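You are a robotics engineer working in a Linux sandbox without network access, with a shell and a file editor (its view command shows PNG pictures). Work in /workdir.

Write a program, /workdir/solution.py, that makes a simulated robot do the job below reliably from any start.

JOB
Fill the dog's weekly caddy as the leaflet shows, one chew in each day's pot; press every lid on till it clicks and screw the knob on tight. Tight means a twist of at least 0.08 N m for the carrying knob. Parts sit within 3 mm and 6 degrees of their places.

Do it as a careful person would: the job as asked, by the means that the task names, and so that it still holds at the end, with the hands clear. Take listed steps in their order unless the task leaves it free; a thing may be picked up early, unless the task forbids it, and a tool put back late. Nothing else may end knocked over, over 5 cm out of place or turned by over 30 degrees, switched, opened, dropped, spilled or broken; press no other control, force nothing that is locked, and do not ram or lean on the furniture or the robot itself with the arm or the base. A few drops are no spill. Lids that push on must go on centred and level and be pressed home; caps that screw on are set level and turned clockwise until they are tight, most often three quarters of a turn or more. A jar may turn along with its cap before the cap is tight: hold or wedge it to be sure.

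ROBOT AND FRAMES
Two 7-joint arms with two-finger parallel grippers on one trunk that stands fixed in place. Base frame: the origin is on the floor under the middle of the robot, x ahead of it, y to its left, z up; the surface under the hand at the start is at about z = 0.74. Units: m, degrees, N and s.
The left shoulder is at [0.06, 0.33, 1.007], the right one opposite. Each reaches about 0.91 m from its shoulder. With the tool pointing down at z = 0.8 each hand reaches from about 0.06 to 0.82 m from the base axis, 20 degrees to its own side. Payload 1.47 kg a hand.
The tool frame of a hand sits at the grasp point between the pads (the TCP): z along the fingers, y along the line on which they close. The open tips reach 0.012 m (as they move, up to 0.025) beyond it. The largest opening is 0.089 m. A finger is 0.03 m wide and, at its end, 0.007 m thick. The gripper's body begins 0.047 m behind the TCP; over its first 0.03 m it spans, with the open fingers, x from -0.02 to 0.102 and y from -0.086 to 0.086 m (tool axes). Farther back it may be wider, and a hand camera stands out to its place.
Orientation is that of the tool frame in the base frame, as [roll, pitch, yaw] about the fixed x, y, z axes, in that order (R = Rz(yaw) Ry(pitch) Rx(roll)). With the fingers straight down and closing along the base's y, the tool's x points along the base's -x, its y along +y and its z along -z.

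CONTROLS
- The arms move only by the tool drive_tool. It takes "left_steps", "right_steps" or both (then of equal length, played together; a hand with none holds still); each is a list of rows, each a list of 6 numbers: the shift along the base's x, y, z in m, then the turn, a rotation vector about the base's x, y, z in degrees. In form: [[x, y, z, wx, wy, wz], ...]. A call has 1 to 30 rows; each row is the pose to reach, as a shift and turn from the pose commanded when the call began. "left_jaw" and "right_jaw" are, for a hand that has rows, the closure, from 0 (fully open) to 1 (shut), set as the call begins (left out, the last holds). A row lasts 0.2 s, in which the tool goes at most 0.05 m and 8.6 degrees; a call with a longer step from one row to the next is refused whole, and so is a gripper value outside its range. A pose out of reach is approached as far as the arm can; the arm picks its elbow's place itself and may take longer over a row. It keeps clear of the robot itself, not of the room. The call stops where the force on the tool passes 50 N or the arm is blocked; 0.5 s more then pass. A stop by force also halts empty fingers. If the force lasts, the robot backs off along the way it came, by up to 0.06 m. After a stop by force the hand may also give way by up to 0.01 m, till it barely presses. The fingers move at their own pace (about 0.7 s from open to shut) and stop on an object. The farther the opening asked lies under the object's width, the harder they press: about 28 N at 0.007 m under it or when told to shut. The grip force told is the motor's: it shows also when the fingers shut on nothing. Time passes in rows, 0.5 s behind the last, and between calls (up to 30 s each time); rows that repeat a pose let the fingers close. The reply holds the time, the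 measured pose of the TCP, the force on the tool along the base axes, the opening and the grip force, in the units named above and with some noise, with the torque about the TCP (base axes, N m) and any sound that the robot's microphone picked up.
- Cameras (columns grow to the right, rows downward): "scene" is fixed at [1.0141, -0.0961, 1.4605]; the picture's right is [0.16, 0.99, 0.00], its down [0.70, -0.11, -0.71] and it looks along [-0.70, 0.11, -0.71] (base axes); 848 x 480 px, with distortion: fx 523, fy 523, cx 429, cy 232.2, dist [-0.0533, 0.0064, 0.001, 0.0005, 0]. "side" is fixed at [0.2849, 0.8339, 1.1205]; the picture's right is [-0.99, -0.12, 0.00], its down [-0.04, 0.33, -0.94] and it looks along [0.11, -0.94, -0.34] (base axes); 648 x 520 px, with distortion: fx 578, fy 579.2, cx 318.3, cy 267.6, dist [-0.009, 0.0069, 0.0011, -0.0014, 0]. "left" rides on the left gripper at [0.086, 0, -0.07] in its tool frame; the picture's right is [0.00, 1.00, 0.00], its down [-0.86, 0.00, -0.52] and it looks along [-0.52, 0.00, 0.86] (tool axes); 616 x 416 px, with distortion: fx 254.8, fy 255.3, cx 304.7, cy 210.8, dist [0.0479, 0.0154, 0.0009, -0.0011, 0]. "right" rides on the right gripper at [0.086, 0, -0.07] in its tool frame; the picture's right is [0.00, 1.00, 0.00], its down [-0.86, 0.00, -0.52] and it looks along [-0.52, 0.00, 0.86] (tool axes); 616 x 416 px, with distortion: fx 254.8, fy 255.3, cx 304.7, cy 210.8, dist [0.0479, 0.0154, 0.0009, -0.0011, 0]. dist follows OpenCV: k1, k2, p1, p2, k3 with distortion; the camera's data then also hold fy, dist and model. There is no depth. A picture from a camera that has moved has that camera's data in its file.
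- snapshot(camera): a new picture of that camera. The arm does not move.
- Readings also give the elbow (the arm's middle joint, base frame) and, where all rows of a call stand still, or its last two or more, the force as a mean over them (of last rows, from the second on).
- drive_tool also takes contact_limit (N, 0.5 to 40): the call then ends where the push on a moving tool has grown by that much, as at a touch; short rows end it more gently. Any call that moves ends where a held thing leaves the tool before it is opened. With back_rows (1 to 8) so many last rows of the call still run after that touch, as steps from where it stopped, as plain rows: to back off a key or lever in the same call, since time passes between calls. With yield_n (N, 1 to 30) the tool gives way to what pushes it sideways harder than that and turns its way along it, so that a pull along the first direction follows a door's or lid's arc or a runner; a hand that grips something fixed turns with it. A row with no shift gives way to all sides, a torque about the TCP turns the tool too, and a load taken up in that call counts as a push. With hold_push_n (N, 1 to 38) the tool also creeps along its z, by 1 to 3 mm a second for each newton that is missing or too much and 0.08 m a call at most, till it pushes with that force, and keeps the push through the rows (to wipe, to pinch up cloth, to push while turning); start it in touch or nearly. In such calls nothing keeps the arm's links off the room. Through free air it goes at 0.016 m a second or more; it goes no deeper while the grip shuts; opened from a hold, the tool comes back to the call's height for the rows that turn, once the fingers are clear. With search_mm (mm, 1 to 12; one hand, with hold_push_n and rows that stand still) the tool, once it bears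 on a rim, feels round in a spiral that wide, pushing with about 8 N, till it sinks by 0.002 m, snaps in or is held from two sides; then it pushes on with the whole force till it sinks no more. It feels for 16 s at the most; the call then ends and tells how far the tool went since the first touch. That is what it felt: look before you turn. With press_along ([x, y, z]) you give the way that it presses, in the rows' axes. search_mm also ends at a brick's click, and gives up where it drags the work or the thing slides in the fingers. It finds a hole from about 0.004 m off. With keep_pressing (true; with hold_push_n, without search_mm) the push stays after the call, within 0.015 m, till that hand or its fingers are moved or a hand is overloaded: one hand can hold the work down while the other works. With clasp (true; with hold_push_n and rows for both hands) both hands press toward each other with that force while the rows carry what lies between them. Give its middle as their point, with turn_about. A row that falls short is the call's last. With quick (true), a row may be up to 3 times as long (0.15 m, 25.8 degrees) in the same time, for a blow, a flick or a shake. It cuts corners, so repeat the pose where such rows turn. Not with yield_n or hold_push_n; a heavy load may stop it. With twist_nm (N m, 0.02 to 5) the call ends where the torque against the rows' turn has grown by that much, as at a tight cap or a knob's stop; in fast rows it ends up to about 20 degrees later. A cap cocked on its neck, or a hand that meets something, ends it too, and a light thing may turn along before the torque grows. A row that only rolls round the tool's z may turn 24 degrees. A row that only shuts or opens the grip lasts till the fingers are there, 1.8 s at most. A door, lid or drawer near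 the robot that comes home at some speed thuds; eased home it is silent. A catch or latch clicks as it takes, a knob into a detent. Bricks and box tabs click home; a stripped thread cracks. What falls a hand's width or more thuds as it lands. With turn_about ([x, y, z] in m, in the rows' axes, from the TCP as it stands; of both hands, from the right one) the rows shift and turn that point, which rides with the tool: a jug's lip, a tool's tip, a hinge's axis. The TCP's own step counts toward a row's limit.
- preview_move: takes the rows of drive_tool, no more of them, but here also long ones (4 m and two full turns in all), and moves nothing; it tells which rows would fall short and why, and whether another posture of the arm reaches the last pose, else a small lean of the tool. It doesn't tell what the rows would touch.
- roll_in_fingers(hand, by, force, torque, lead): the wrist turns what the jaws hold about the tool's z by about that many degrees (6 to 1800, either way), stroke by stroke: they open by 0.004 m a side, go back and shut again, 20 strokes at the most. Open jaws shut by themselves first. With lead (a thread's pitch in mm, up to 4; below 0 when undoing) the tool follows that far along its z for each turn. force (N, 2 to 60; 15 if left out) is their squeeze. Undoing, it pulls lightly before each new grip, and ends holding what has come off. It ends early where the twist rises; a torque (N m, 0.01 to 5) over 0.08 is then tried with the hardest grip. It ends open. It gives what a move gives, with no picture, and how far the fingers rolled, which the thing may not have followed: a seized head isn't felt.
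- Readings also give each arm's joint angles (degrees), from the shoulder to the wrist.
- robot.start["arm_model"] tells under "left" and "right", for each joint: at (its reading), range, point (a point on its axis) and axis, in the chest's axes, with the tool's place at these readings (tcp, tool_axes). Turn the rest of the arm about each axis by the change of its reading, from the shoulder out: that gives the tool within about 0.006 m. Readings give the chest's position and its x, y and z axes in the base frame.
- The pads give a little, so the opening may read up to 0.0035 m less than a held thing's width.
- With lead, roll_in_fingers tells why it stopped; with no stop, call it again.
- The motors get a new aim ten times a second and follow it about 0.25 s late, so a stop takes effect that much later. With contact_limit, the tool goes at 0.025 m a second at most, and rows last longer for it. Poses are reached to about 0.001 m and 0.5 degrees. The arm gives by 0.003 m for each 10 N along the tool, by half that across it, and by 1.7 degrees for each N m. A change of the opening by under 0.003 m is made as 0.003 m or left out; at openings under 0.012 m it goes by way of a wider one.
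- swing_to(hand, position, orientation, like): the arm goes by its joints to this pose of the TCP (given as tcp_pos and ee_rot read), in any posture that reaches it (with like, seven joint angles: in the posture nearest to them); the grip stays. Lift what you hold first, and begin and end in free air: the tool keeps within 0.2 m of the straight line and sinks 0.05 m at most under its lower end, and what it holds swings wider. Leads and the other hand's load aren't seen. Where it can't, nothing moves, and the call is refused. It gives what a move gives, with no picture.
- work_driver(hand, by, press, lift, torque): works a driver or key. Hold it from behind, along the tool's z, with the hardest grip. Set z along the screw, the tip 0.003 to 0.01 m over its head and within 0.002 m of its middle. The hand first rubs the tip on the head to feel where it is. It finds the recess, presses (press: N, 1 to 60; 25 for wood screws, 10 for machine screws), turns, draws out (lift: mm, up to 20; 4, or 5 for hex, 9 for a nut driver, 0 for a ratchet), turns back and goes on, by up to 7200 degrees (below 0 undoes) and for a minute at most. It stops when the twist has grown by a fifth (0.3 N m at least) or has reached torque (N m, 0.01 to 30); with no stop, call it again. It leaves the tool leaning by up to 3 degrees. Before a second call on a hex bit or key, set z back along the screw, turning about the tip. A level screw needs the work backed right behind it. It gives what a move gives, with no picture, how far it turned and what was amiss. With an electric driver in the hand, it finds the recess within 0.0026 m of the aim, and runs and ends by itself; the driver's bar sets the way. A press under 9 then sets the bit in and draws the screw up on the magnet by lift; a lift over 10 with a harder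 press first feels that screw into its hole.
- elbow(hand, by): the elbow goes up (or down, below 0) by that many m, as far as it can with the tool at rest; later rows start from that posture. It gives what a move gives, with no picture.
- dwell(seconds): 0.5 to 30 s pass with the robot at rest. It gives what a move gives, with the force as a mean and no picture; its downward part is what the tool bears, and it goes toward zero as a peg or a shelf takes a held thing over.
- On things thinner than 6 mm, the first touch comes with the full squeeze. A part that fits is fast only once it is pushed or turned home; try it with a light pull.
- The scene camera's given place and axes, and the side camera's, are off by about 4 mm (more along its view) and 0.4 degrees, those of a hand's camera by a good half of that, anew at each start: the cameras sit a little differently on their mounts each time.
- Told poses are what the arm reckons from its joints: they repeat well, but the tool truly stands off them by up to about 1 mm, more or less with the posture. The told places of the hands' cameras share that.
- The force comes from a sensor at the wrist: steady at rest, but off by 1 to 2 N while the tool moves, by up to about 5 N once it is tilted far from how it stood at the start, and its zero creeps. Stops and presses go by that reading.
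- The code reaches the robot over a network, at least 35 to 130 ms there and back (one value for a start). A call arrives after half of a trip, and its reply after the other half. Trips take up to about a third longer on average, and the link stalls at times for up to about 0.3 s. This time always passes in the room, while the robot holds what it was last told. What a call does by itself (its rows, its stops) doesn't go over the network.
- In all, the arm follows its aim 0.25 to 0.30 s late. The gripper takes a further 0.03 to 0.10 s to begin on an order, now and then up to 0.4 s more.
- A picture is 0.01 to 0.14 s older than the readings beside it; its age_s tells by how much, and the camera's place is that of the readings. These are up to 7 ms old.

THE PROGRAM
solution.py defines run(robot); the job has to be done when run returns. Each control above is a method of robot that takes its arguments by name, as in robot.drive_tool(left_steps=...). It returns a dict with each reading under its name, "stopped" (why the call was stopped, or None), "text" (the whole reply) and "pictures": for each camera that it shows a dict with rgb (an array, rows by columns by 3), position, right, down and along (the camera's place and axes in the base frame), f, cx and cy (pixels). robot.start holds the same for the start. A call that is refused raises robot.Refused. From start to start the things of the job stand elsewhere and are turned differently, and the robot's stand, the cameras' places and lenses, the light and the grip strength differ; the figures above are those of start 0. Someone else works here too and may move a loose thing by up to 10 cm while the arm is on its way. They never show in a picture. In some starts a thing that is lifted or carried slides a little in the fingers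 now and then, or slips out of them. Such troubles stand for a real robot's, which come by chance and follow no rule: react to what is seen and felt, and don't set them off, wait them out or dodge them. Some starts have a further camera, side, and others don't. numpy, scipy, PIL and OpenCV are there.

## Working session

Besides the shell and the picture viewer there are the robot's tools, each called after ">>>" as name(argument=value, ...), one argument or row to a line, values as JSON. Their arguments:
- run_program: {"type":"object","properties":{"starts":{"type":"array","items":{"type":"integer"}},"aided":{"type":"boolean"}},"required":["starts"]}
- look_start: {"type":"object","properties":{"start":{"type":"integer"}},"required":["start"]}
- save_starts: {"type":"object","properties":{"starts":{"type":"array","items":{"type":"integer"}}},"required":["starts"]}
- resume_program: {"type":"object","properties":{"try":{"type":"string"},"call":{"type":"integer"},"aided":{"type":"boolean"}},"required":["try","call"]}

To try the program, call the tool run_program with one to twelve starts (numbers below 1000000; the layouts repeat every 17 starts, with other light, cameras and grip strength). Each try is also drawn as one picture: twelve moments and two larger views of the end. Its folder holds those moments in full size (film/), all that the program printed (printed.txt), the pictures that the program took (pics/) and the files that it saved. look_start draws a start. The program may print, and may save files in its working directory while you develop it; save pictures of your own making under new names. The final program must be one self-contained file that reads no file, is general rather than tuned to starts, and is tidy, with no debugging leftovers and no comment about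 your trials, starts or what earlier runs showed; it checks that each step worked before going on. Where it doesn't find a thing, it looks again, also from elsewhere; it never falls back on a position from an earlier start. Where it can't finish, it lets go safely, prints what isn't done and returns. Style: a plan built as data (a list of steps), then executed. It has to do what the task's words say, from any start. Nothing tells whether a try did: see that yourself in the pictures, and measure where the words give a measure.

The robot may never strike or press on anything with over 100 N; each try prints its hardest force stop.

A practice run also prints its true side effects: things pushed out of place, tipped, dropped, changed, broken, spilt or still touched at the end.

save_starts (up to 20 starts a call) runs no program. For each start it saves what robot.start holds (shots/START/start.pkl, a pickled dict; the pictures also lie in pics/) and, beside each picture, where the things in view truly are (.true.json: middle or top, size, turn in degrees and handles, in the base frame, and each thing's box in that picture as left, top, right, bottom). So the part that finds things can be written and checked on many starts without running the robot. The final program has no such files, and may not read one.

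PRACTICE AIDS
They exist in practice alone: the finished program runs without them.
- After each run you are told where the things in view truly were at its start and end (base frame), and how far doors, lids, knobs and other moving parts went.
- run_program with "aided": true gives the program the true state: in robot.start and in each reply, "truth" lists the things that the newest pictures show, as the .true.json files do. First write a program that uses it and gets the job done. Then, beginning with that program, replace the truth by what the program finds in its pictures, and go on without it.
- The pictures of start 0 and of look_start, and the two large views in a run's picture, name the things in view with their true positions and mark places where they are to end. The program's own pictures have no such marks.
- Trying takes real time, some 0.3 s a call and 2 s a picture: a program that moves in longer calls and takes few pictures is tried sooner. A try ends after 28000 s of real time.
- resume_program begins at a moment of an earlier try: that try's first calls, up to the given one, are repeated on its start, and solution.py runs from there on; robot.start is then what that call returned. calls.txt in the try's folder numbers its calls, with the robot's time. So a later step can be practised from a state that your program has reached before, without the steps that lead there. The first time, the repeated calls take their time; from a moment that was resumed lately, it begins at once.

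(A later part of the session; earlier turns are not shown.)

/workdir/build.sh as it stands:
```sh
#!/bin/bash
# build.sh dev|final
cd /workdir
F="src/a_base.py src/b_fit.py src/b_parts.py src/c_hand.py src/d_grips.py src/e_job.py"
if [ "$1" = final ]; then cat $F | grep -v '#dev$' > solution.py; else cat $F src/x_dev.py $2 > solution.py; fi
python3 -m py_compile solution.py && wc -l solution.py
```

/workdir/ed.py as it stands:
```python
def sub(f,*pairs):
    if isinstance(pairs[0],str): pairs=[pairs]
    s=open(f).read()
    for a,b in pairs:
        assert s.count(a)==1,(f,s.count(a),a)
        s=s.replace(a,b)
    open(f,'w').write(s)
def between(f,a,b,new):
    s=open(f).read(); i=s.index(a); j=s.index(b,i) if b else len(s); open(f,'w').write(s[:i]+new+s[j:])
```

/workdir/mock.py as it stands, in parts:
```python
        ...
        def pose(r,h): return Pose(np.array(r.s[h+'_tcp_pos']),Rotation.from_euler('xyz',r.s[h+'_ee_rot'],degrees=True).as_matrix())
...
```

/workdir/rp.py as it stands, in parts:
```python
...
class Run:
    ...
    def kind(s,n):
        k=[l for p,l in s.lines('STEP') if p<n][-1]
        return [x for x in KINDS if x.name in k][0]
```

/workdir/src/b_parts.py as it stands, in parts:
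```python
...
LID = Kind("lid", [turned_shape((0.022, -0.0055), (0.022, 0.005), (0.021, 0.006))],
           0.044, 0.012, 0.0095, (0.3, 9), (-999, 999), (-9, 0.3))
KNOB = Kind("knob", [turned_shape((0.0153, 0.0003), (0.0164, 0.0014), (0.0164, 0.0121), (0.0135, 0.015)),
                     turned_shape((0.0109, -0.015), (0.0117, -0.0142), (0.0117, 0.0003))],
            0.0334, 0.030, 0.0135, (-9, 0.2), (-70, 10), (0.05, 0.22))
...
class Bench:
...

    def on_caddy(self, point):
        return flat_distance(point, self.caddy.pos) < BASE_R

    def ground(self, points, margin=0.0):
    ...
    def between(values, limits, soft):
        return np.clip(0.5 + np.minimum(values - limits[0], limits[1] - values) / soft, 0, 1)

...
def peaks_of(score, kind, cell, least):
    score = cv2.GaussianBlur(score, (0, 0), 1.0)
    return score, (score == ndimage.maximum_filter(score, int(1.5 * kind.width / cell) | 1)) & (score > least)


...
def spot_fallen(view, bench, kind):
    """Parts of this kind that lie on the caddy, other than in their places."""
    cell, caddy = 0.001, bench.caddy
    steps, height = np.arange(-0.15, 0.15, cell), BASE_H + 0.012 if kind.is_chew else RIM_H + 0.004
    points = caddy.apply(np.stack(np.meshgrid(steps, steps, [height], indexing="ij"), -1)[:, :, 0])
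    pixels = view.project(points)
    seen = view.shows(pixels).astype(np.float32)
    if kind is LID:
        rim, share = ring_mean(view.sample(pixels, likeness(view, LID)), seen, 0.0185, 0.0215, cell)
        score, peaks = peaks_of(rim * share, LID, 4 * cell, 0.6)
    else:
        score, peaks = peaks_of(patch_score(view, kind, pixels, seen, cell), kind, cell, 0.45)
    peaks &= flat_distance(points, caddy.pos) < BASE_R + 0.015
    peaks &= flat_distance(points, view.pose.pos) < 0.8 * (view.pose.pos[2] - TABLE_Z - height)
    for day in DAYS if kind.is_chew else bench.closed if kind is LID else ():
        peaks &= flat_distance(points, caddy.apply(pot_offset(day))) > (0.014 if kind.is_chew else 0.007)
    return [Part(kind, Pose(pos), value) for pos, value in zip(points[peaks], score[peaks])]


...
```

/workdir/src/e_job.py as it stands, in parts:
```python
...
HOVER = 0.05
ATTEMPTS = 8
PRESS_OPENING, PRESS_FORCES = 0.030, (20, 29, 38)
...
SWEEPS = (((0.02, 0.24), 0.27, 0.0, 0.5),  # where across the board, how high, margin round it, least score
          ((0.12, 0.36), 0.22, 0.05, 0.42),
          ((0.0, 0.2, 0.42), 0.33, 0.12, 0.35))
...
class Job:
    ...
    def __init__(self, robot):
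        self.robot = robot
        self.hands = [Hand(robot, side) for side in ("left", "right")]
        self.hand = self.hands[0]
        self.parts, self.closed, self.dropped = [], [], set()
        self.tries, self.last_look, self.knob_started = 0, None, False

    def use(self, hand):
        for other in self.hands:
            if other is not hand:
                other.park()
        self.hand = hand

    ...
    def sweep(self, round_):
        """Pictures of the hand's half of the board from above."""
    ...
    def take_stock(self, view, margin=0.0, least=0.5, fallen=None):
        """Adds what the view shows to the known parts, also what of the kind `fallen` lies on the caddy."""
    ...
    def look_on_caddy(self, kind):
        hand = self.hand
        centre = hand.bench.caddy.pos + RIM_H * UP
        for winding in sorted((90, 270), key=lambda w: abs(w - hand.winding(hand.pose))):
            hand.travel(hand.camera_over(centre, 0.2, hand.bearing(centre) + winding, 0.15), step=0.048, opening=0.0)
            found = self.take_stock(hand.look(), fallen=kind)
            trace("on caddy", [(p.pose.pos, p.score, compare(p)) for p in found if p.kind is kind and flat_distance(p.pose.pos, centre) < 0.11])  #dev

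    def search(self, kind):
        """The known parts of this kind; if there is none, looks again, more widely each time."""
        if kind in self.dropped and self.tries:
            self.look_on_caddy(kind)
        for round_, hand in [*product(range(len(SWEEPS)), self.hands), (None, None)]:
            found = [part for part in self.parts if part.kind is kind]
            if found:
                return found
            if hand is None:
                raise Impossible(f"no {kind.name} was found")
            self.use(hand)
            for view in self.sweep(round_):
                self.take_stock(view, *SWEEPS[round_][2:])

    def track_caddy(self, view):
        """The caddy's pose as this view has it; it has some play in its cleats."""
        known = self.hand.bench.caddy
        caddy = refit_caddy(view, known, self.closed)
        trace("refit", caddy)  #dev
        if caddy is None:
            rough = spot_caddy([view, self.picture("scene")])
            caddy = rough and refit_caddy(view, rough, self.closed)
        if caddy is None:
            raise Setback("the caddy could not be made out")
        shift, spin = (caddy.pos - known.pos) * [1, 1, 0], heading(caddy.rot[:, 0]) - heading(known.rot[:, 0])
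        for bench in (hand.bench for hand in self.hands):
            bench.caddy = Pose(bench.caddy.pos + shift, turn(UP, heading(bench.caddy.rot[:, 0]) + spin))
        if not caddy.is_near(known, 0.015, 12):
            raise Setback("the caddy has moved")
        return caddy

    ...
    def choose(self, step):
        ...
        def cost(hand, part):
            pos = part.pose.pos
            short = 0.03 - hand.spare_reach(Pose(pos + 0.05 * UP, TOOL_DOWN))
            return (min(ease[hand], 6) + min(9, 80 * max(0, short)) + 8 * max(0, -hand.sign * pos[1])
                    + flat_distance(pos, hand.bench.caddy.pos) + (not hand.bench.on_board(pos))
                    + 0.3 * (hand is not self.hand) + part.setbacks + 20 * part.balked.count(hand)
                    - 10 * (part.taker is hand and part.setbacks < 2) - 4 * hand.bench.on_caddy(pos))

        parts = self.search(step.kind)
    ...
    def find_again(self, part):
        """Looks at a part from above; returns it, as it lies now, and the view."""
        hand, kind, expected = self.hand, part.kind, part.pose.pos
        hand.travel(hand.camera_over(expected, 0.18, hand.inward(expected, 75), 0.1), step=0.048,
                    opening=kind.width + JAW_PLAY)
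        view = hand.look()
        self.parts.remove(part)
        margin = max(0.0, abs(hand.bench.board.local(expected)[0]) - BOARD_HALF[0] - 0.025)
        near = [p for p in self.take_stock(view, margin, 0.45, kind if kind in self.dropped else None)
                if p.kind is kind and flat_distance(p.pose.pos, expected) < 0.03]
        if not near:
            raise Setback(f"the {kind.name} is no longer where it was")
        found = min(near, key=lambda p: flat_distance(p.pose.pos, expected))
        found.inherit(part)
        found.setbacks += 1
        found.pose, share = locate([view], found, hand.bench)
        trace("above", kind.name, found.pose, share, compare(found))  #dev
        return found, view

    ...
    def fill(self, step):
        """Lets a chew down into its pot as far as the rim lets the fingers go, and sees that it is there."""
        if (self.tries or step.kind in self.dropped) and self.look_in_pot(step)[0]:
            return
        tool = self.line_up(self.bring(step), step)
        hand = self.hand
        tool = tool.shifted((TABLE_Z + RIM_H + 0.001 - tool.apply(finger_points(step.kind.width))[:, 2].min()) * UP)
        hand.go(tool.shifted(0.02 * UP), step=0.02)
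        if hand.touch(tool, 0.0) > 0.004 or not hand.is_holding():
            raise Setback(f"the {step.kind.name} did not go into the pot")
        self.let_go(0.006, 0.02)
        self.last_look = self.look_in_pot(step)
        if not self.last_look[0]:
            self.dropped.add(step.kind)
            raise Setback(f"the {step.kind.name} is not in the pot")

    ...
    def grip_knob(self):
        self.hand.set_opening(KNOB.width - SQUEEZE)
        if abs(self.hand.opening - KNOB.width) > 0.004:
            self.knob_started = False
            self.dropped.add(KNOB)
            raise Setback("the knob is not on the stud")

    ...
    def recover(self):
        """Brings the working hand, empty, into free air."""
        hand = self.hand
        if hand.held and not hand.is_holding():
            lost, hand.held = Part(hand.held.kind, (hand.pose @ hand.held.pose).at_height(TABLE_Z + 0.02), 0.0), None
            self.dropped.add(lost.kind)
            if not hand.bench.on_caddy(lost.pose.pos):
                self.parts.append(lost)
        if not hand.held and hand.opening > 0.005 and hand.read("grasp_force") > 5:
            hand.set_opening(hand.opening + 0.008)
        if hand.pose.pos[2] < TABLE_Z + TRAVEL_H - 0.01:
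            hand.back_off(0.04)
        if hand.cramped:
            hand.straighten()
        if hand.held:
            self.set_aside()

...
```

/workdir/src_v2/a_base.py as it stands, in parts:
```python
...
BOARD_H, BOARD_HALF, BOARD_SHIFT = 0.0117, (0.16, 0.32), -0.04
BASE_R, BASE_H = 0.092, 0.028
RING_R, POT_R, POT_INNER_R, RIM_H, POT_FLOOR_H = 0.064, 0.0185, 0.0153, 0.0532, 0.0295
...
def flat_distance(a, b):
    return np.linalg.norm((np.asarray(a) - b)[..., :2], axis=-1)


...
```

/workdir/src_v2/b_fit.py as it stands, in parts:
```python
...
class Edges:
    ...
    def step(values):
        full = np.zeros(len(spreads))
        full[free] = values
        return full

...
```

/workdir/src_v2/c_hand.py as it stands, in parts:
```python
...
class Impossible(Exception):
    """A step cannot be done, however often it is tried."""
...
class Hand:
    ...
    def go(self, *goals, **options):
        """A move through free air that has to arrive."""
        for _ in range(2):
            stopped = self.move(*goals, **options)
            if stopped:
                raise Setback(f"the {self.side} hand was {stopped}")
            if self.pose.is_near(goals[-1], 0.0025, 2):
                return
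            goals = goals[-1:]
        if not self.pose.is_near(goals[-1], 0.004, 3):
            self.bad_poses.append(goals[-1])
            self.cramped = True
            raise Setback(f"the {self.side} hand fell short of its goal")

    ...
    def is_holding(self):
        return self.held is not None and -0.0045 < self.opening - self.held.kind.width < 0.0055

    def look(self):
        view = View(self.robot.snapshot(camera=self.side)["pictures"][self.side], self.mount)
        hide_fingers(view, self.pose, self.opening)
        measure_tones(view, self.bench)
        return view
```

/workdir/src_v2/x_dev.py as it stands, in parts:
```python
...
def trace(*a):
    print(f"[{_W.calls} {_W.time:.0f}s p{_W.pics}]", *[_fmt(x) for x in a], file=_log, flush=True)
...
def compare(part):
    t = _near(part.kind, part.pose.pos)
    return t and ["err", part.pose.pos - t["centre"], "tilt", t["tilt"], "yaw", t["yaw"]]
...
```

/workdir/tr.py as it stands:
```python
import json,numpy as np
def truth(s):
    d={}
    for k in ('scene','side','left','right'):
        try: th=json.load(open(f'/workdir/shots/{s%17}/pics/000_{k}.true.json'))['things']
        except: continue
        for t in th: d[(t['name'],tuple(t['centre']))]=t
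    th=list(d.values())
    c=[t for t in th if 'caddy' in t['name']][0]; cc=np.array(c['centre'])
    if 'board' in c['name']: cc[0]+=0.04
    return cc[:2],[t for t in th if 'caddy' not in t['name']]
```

View /workdir/v/a.png

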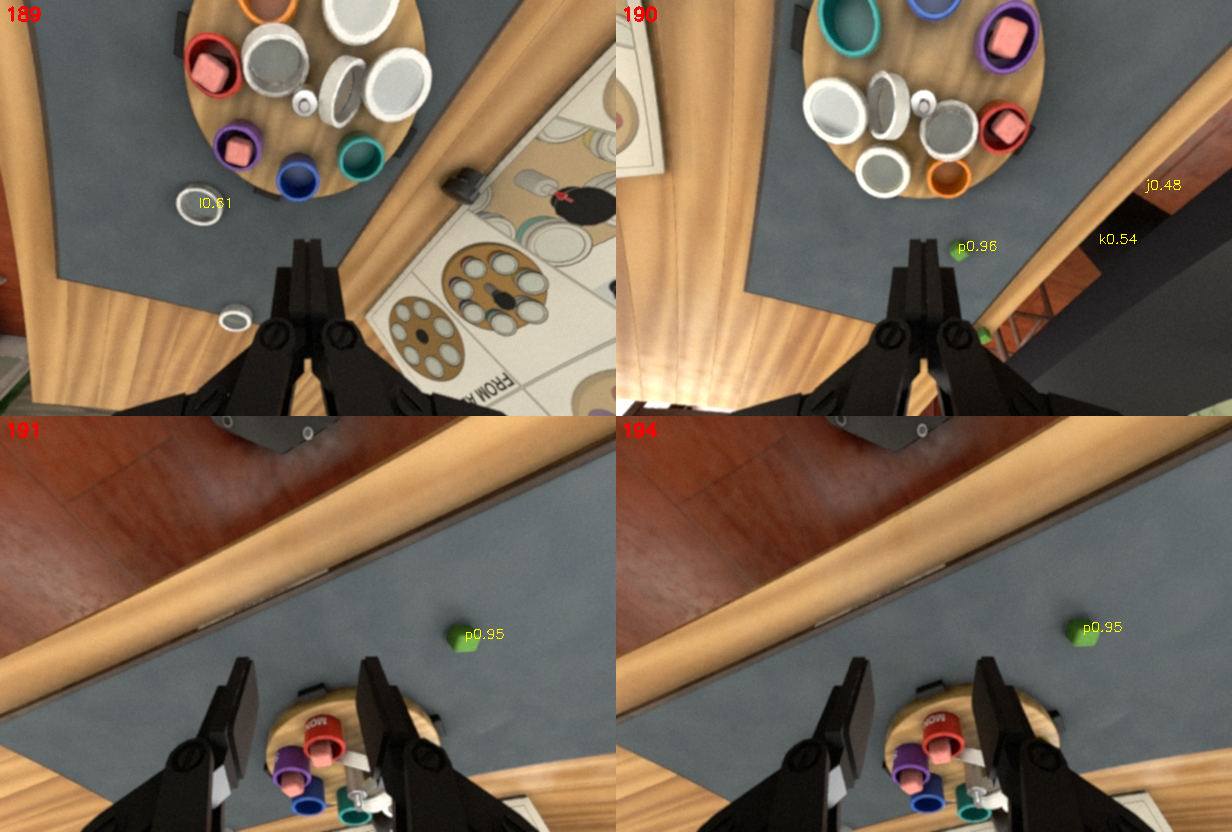

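```bash
cd /workdir && sed -n 3,42p runs/016_start119/log.txt | grep -vE "refit|on caddy|INPOT|stock|calib" | cut -c1-240; echo; grep -B6 "fingers missed" runs/016_start114/log.txt | cut -c1-240;  grep -B6 "fingers missed" runs/016_start116/log.txt | cut -c1-240
```

```text
[31 70s p10] STEP put a joint chew in the Mon pot
[33 74s p11] above joint chew <[368.8, -41.2, 760.2] ax[0.0, 0.0] h13.7> 1 [err [-0.2, -0.2, 0.2] tilt 0 yaw -76]
[35 76s p12] hover joint chew <[369.0, -41.3, 760.2] ax[0.0, 0.0] h13.5> 0.9565 [err [0.0, -0.3, 0.2] tilt 0 yaw -76]
[35 76s p12] grip right True 0.04387 <[369.0, -41.3, 786.7] ax[0.0, 0.0] h103.5> <[431.0, 29.4, 819.7] ax[0.0, 0.0] h90.0> 240.5 225.9
[38 81s p12] closed 0.01 0.2 [0 0 0.4] <[-0.3, 0.0, 26.7] ax[-0.1, 0.0] h90.0>
[39 82s p12] SETBACK put a joint chew in the Mon pot Setback('the fingers missed the joint chew')
[47 98s p14] above joint chew <[368.7, 193.7, 760.2] ax[0.0, 0.0] h-25.5> 0.8929 [err [-0.3, -0.3, 0.2] tilt 0 yaw -116]
[49 100s p15] hover joint chew <[368.8, 193.7, 760.2] ax[0.0, 0.0] h-25.7> 0.9286 [err [-0.2, -0.3, 0.2] tilt 0 yaw -116]
[49 100s p15] grip left True 2.634 <[368.8, 193.7, 786.7] ax[0.0, 0.0] h-115.7> <[430.3, 30.0, 819.7] ax[0.0, 0.0] h-90.2> 88.1 128.8
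[52 105s p15] closed 0.0168 17.7 [-0.5 0.3 0.1] <[0.3, 0.0, 26.9] ax[0.3, 0.0] h-90.0>
[55 110s p15] INJECT joint chew moving [-24.6, -49.2, 125.0]
[57 113s p15] SETBACK put a joint chew in the Mon pot Setback('the joint chew has slipped out')
[67 130s p19] above joint chew <[518.2, 45.4, 776.5] ax[0.0, 0.0] h-13.4> 0.8947 [err [0.2, -0.6, -1.5] tilt 0 yaw -102]
[70 136s p20] hover joint chew <[518.0, 45.6, 778.8] ax[-3.2, -12.8] h-11.2> 0.95 [err [-0.0, -0.4, 0.8] tilt 0 yaw -102]
[72 139s p21] hover joint chew <[517.7, 44.8, 776.5] ax[0.0, 0.0] h-10.5> 0.7826 [err [-0.3, -1.2, -1.5] tilt 0 yaw -102]
[74 141s p22] hover joint chew <[518.3, 45.5, 778.9] ax[-10.5, -7.8] h-12.1> 0.95 [err [0.3, -0.5, 0.9] tilt 0 yaw -102]
[74 141s p22] grip left False 9.094 <[519.2, 43.8, 805.3] ax[-2.7, 3.3] h19.2> <[441.1, 169.8, 786.0] ax[-14.0, 0.1] h-0.2> 231.1 202.5
[77 147s p22] closed 0.0236 27.8 [-0.2 0 -0.1] <[0.1, 0.0, 26.1] ax[-13.9, -0.0] h0.0>
[78 148s p22] SETBACK put a joint chew in the Mon pot Setback('the fingers missed the joint chew')
[88 162s p26] above joint chew <[518.2, 44.8, 776.5] ax[0.0, 0.0] h-14.1> 0.9 [err [0.2, -0.2, -1.5] tilt 0 yaw -101]
[91 168s p27] hover joint chew <[517.9, 44.8, 776.5] ax[0.0, 0.0] h-11.3> 0.7368 [err [-0.1, -0.2, -1.5] tilt 0 yaw -101]
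[91 168s p27] grip left False 5.813 <[517.9, 44.8, 803.0] ax[0.0, 0.0] h18.7> <[435.0, 169.8, 786.7] ax[0.0, 0.0] h-0.3> 230.6 202.8
[94 174s p27] closed 0.0232 28 [0.4 0 0.2] <[0.4, -0.0, 26.5] ax[0.1, -0.0] h0.0>
[95 175s p27] SETBACK put a joint chew in the Mon pot Setback('the fingers missed the joint chew')

[128 224s p37] INPOT Sat [0.2, -3.1, 0.0] -0.3019 0.9255 true [[-0.2, -2.6, 778.0] tilt 0 yaw 1 [[[0.595 0.03 0.783] -90]]]
[128 224s p37] STEP put a probiotic chew in the Tue pot
[131 230s p38] above probiotic chew <[427.5, 285.3, 760.2] ax[0.0, 0.0] h-35.5> 1 [err [-0.5, 0.3, 0.2] tilt 0 yaw 54]
[133 234s p39] hover probiotic chew <[427.5, 285.4, 760.2] ax[0.0, 0.0] h-35.7> 0.9545 [err [-0.5, 0.4, 0.2] tilt 0 yaw 54]
[133 234s p39] grip left True 0.1031 <[427.5, 285.4, 786.7] ax[0.0, 0.0] h-35.7> <[553.3, 81.1, 819.7] ax[0.0, 0.0] h-89.7> 151.3 117
[136 238s p39] closed 0.0101 0.1 [0 0.4 0] <[-0.6, 0.0, 26.2] ax[0.1, 0.0] h0.0>
[137 240s p39] SETBACK put a probiotic chew in the Tue pot Setback('the fingers missed the probiotic chew')
[50 108s p14] on caddy []
[53 115s p15] on caddy []
[56 122s p16] above joint chew <[408.4, 216.7, 760.2] ax[0.0, 0.0] h29.4> 1 [err [-0.6, 1.7, 0.2] tilt 0 yaw -150]
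[58 125s p17] hover joint chew <[408.4, 216.7, 760.2] ax[0.0, 0.0] h29.5> 0.9091 [err [-0.6, 1.7, 0.2] tilt 0 yaw -150]
[58 125s p17] grip left True 0.04598 <[408.4, 216.7, 786.7] ax[0.0, 0.0] h-60.5> <[530.5, 32.2, 819.7] ax[0.0, 0.0] h-90.2> 137.5 122.2
[61 130s p17] closed 0.0099 0 [-0.2 -0.2 -0.1] <[0.2, 0.0, 26.4] ax[0.0, -0.0] h-90.0>
[62 132s p17] SETBACK put a joint chew in the Mon pot Setback('the fingers missed the joint chew')
```

```bash
cd /workdir && cp -r src src_v3 && python3 - <<'E'
from ed import *
sub('src/a_base.py','BASE_R, BASE_H = 0.092, 0.028','BASE_R, BASE_H = 0.092, 0.0295')
sub('src/c_hand.py','self.held.kind.width < 0.0055','self.held.kind.width < 0.0075')
sub('src/b_parts.py','peaks_of(rim * share, LID, 4 * cell, 0.6)','peaks_of(rim * share, LID, 4 * cell, 0.85)')
f='src/e_job.py'
sub(f,('ATTEMPTS = 8','ATTEMPTS = 12'),
('''        self.parts, self.closed, self.dropped = [], [], set()
''','''        self.parts, self.missed, self.closed = [], [], []
        self.dropped, self.unsought = set(), set()
'''),
('''            found = self.take_stock(hand.look(), fallen=kind)
            trace("on caddy", [(p.pose.pos, p.score, compare(p)) for p in found if p.kind is kind and flat_distance(p.pose.pos, centre) < 0.11])  #dev
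''','''            self.take_stock(hand.look(), fallen=kind)
            trace("on caddy", [(p.pose.pos, p.score, compare(p)) for p in self.parts if p.kind is kind and flat_distance(p.pose.pos, centre) < 0.11])  #dev
'''),
('''                    + 0.3 * (hand is not self.hand) + part.setbacks + 20 * part.balked.count(hand)
''','''                    + 0.3 * (hand is not self.hand) + part.setbacks + 20 * part.balked.count(hand)
                    + 2 * (part.score < 0.6) + 10 * self.doubts(part)
'''),
('''        near = [p for p in self.take_stock(view, margin, 0.45, kind if kind in self.dropped else None)
                if p.kind is kind and flat_distance(p.pose.pos, expected) < 0.03]
        if not near:
''','''        near = [p for p in self.take_stock(view, margin, 0.45, kind if hand.bench.on_caddy(expected, 0.02) else None)
                if p.kind is kind and flat_distance(p.pose.pos, expected) < 0.03]
        if not near:
            self.missed.append(part)
'''),
('''                self.parts.remove(part)
                self.take_stock(close)
''','''                self.parts.remove(part)
                self.missed.append(part)
                self.take_stock(close)
'''),
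('''            self.dropped.add(step.kind)
''','''            self.note_drop(step.kind)
'''),
('''            self.dropped.add(KNOB)
''','''            self.note_drop(KNOB)
'''),
('''            self.dropped.add(lost.kind)
''','''            self.note_drop(lost.kind)
'''),
)
between(f,'    def search(self, kind):','    def track_caddy','''    def note_drop(self, kind):
        self.dropped.add(kind)
        self.unsought.add(kind)

    def doubts(self, part):
        """How often a closer look has found nothing where this part shows only faintly."""
        return (part.score < 0.85) * sum(other.kind is part.kind and flat_distance(other.pose.pos, part.pose.pos) < 0.02
                                         for other in self.missed)

    def search(self, kind):
        """The known parts of this kind; till there is a likely one, looks again, more widely each time."""
        if kind in self.unsought:
            self.unsought.remove(kind)
            self.look_on_caddy(kind)
        for round_, hand in product(range(len(SWEEPS)), self.hands):
            if any(part.kind is kind and not self.doubts(part) for part in self.parts):
                break
            self.use(hand)
            for view in self.sweep(round_):
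                self.take_stock(view, *SWEEPS[round_][2:], kind if kind in self.dropped else None)
        found = [part for part in self.parts if part.kind is kind]
        if not found:
            raise Impossible(f"no {kind.name} was found")
        return found

''')
sub('src/b_parts.py','''    def on_caddy(self, point):
        return flat_distance(point, self.caddy.pos) < BASE_R
''','''    def on_caddy(self, point, margin=0.0):
        return flat_distance(point, self.caddy.pos) < BASE_R + margin
''')
E
grep -n "on_caddy" src/*.py; cat mock.py
```

```text
src/b_parts.py:79:    def on_caddy(self, point, margin=0.0):
src/b_parts.py:276:    if bench.on_caddy(pos):
src/e_job.py:105:    def look_on_caddy(self, kind):
src/e_job.py:126:            self.look_on_caddy(kind)
src/e_job.py:178:                    - 10 * (part.taker is hand and part.setbacks < 2) - 4 * hand.bench.on_caddy(pos))
src/e_job.py:206:        near = [p for p in self.take_stock(view, margin, 0.45, kind if hand.bench.on_caddy(expected, 0.02) else None)
src/e_job.py:533:            if not hand.bench.on_caddy(lost.pose.pos):
"""kinematic mock with perfect vision: checks plan logic / python errors on the 17 layouts"""
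import sys,os,pickle,time,numpy as np
sys.path.insert(0,'/workdir')
from tr import truth
os.makedirs('/tmp/mock',exist_ok=True); src=open('/workdir/solution.py').read(); st0=pickle.load(open('/workdir/shots/0/start.pkl','rb')); os.chdir('/tmp/mock')
def one(s,fault=None,seed=0):
    G={'__name__':'sol'}; import types; m=types.ModuleType('sol'); sys.modules['sol']=m; G=m.__dict__; exec(compile(src,'solution.py','exec'),G); globals().update({k:v for k,v in G.items() if not k.startswith('__')})
    rng=np.random.default_rng(seed+s); cc,th=truth(s); caddy=Pose(np.r_[cc,TABLE_Z]); bench=Bench(caddy); parts=[]
    for t in th:
        k=[k for k in KINDS if k.name in t['name']][0]; c=np.array(t['centre']); rot=turn(UP,t['yaw'])
        if k is LID and t['tilt']>5:
            l=bench.board.local(c); way=np.array([np.sign(l[0]),0,0]) if abs(l[0])-0.16>abs(l[1])-0.32 else np.array([0,np.sign(l[1]),0])
            rot=turn(np.cross(UP,way),t['tilt'])
        if k is KNOB and t['tilt']>5: rot=turn(level(40+40*seed),73)
        parts.append(Part(k,Pose(c,rot)))
    class R:
        Refused=type('Refused',(Exception,),{}); start=st0
        def __init__(r):
            r.s={k:v for k,v in st0.items() if k!='pictures'}; r.held={}; r.t=0; r.turns=0; r.notes=[]; r.touched=None
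        def pose(r,h): return Pose(np.array(r.s[h+'_tcp_pos']),Rotation.from_euler('xyz',r.s[h+'_ee_rot'],degrees=True).as_matrix())
        def put(r,h,p):
            H=Hand(r,h); r.s[h+'_tcp_pos']=list(p.pos); r.s[h+'_ee_rot']=list(Rotation.from_matrix(p.rot).as_euler('xyz',degrees=True))
            r.s[h+'_joint angles']=[0]*5+[H.stretch(p)[1],H.sign*(H.winding(p)-180)]; r.minbend=min(getattr(r,'minbend',99),H.stretch(p)[1])
            if H.spare_reach(p)<0: r.notes.append(f'reach{H.spare_reach(p):.3f}')
            if h in r.held: r.held[h][0].pose=p@r.held[h][1]
        def out(r,**k): return dict(dict(r.s,stopped=None,time=r.t,heard=None),**k)
        def drive_tool(r,**k):
            h='left' if 'left_steps' in k else 'right'; rows=np.array(k[h+'_steps']); p=r.pose(h); assert len(rows)<=30,len(rows)
            d=np.diff(np.r_[np.zeros((1,6)),rows],axis=0); assert np.linalg.norm(d[:,:3],axis=1).max()<=0.05
            rr=Rotation.from_rotvec(np.r_[np.zeros((1,3)),rows[:,3:]],degrees=True); assert np.degrees((rr[1:]*rr[:-1].inv()).magnitude()).max()<=8.6
            r.t+=0.2*len(rows)+0.7; heard=None
            if h+'_jaw' in k:
                op=FULL_OPENING*(1-k[h+'_jaw']); tip=p.apply([0,0,0.022]); near=[q for q in parts if np.linalg.norm(q.pose.pos-tip)<0.014 and op<q.kind.width]
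                if near: near[0].fell=0; r.held[h]=(near[0],p.inverse()@near[0].pose); op=near[0].kind.width
                elif h in r.held:
                    q=r.held.pop(h)[0]
                    if q.kind.is_chew and flat_distance(q.pose.pos,caddy.pos)<0.08: q.pose=Pose(np.r_[q.pose.pos[:2]+rng.normal(0,0.002,2),0.778],turn(UP,rng.normal(0,15)))
                r.s[h+'_grip_width']=op
            a=np.array(k.get('turn_about',[0,0,0])); rot=turn(rows[-1,3:],1)
            if 'turn_about' in k:
                q=min(parts,key=lambda q:np.linalg.norm(q.pose.pos-p.pos-a)); q.pose=Pose(q.pose.pos+rows[-1,:3]*[1,1,0],rot@q.pose.rot)
            new=Pose(p.pos+a-rot@a+rows[-1,:3],rot@p.rot)
            if 'contact_limit' in k and rows[-1,2]<0 and flat_distance(new.pos,caddy.pos)<0.1 and not(h in r.held and r.held[h][0].kind.is_chew): new=new.shifted(UP*(0.007 if h in r.held else 0.004))
            r.put(h,new)
            if fault=='slip' and h in r.held and np.linalg.norm(rows[-1,:3])>0.08 and rng.random()<0.25:
                q=r.held.pop(h)[0]; q.fell=1; xy=p.pos[:2]+rng.normal(0,0.01,2); q.pose=Pose(np.r_[xy,TABLE_Z+(BOARD_H if np.linalg.norm(xy-cc)>0.1 else BASE_H if q.kind.is_chew else RIM_H+0.004)+q.kind.height/2]); r.s[h+'_grip_width']-=0.007
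                return r.out(stopped='the held thing left the tool')
            if k.get('hold_push_n',0)>25 and (fault!='nosnap' or rng.random()<0.3): heard='snap'
            r.s[h+'_torque']=[0,0,r.s[h+'_torque'][2]+0.03 if h in r.held and rows[-1,5]==-1.5 else 0]
            return r.out(heard=heard)
        def swing_to(r,hand,position,orientation,like): r.put(hand,Pose(np.array(position),Rotation.from_euler('xyz',orientation,degrees=True).as_matrix())); return r.out()
        def roll_in_fingers(r,**k): r.turns+=1; r.t+=28; return r.out(stopped='twist' if r.turns>5 else None)
        def snapshot(r,camera):
            pic=dict(st0['pictures'][camera])
            if camera!='scene': pic['position']=r.pose(camera).apply(CAMERA_AT)
            return dict(pictures={camera:pic})
    robot=R(); near=lambda pos,k: min((q for q in parts if q.kind is k),key=lambda q:np.linalg.norm(q.pose.pos-pos))
    def inpot(v,c,day,k):
        seat=c@chew_seat(day); q=near(seat.pos,k); return q.pose,float(np.linalg.norm(q.pose.pos-seat.pos)<0.012)
    G.update(spot_caddy=lambda v:caddy,calibrate=lambda v,c:(Pose(np.zeros(3)),caddy,1.0),measure_tones=lambda *a:None,hide_fingers=lambda *a:None,
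        spot_parts=lambda v,b,*a,**k:[Part(q.kind,Pose(q.pose.pos)) for q in parts if flat_distance(q.pose.pos,v.pose.pos)<1.1*(v.pose.pos[2]-0.75) and flat_distance(q.pose.pos,caddy.pos)>0.1],
        spot_fallen=lambda v,b,k:[Part(q.kind,Pose(q.pose.pos)) for q in parts if q.kind is k and getattr(q,'fell',0) and flat_distance(q.pose.pos,caddy.pos)<0.1],
        locate=lambda vs,p,b:(near(p.pose.pos,p.kind).pose,1.0),locate_held=lambda v,t,p:(copy(p.pose),1.0),refit_caddy=lambda v,c,cl:caddy,locate_in_pot=inpot)
    t0=time.time(); G['run'](robot); log=open('log.txt').read()
    ok=sum(flat_distance(q.pose.pos,caddy.pos)<0.07 for q in parts)
    print(s,'placed',ok,'t',round(robot.t),'cpu',round(time.time()-t0),'staged',log.count(' False '),'L/R',log.count('grip left'),log.count('grip right'),'bend',round(robot.minbend),robot.notes,[l.split('SETBACK')[1][:90] for l in log.splitlines() if 'SETBACK' in l][:4])
    if 'Traceback' in log: print(log[log.index('Traceback'):][:1200])
if __name__=='__main__':
    for s in (eval(sys.argv[1]) if len(sys.argv)>1 else range(17)): one(s,*sys.argv[2:3])
```

```bash
cd /workdir && ./build.sh dev && (timeout 560 python3 mock.py "range(0,17,2)" slip > /tmp/m1.txt 2>&1; cat /tmp/m1.txt | cut -c1-260)
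```

```text
1732 solution.py
0 placed 15 t 799 cpu 6 staged 0 L/R 9 8 bend 0 [] [" put a salmon chew in the Wed pot Setback('the left hand was the held thing left the tool'", " press a lid on the Tue pot Setback('the right hand was the held thing left the tool')"]
2 placed 15 t 810 cpu 7 staged 2 L/R 12 6 bend 22 [] [" press a lid on the Mon pot Setback('the left hand was the held thing left the tool')"]
4 placed 15 t 761 cpu 10 staged 0 L/R 7 9 bend -1 [] [" press a lid on the Tue pot Setback('the right hand was the held thing left the tool')"]
6 placed 15 t 1016 cpu 7 staged 0 L/R 11 12 bend 25 [] [" put a joint chew in the Sat pot Setback('the right hand was the held thing left the tool'", " put a probiotic chew in the Tue pot Setback('the left hand was the held thing left the to", " put a salmon c
8 placed 15 t 853 cpu 6 staged 0 L/R 4 16 bend 23 [] [" put a joint chew in the Sat pot Setback('the right hand was the held thing left the tool'", " press a lid on the Mon pot Setback('the left hand was the held thing left the tool')", " press a lid on the Mo
10 placed 15 t 852 cpu 6 staged 0 L/R 11 8 bend 24 [] [" put a probiotic chew in the Fri pot Setback('the left hand was the held thing left the to", " press a lid on the Mon pot Setback('the left hand was the held thing left the tool')", " press a lid on the T
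12 placed 15 t 859 cpu 6 staged 0 L/R 10 10 bend 26 [] [" put a probiotic chew in the Tue pot Setback('the left hand was the held thing left the to", " put a probiotic chew in the Fri pot Setback('the left hand was the held thing left the to", " press a lid on
14 placed 15 t 819 cpu 6 staged 0 L/R 8 10 bend 25 [] [" put a probiotic chew in the Fri pot Setback('the left hand was the held thing left the to", " press a lid on the Sun pot Setback('the right hand was the held thing left the tool')", " press a lid on the 
16 placed 15 t 915 cpu 13 staged 1 L/R 11 11 bend -9 [] [" put a joint chew in the Sat pot Setback('the left hand was the held thing left the tool')", " put a probiotic chew in the Tue pot Setback('the left hand was the held thing left the to", " put a probiot
```

```bash
cd /workdir && python3 - <<'E'
from ed import *
sub('src/c_hand.py','f"the {self.side} hand was {stopped}"','f"the {self.side} hand\'s move ended early: {stopped}"')
E
./build.sh dev
```

```text
1732 solution.py
```

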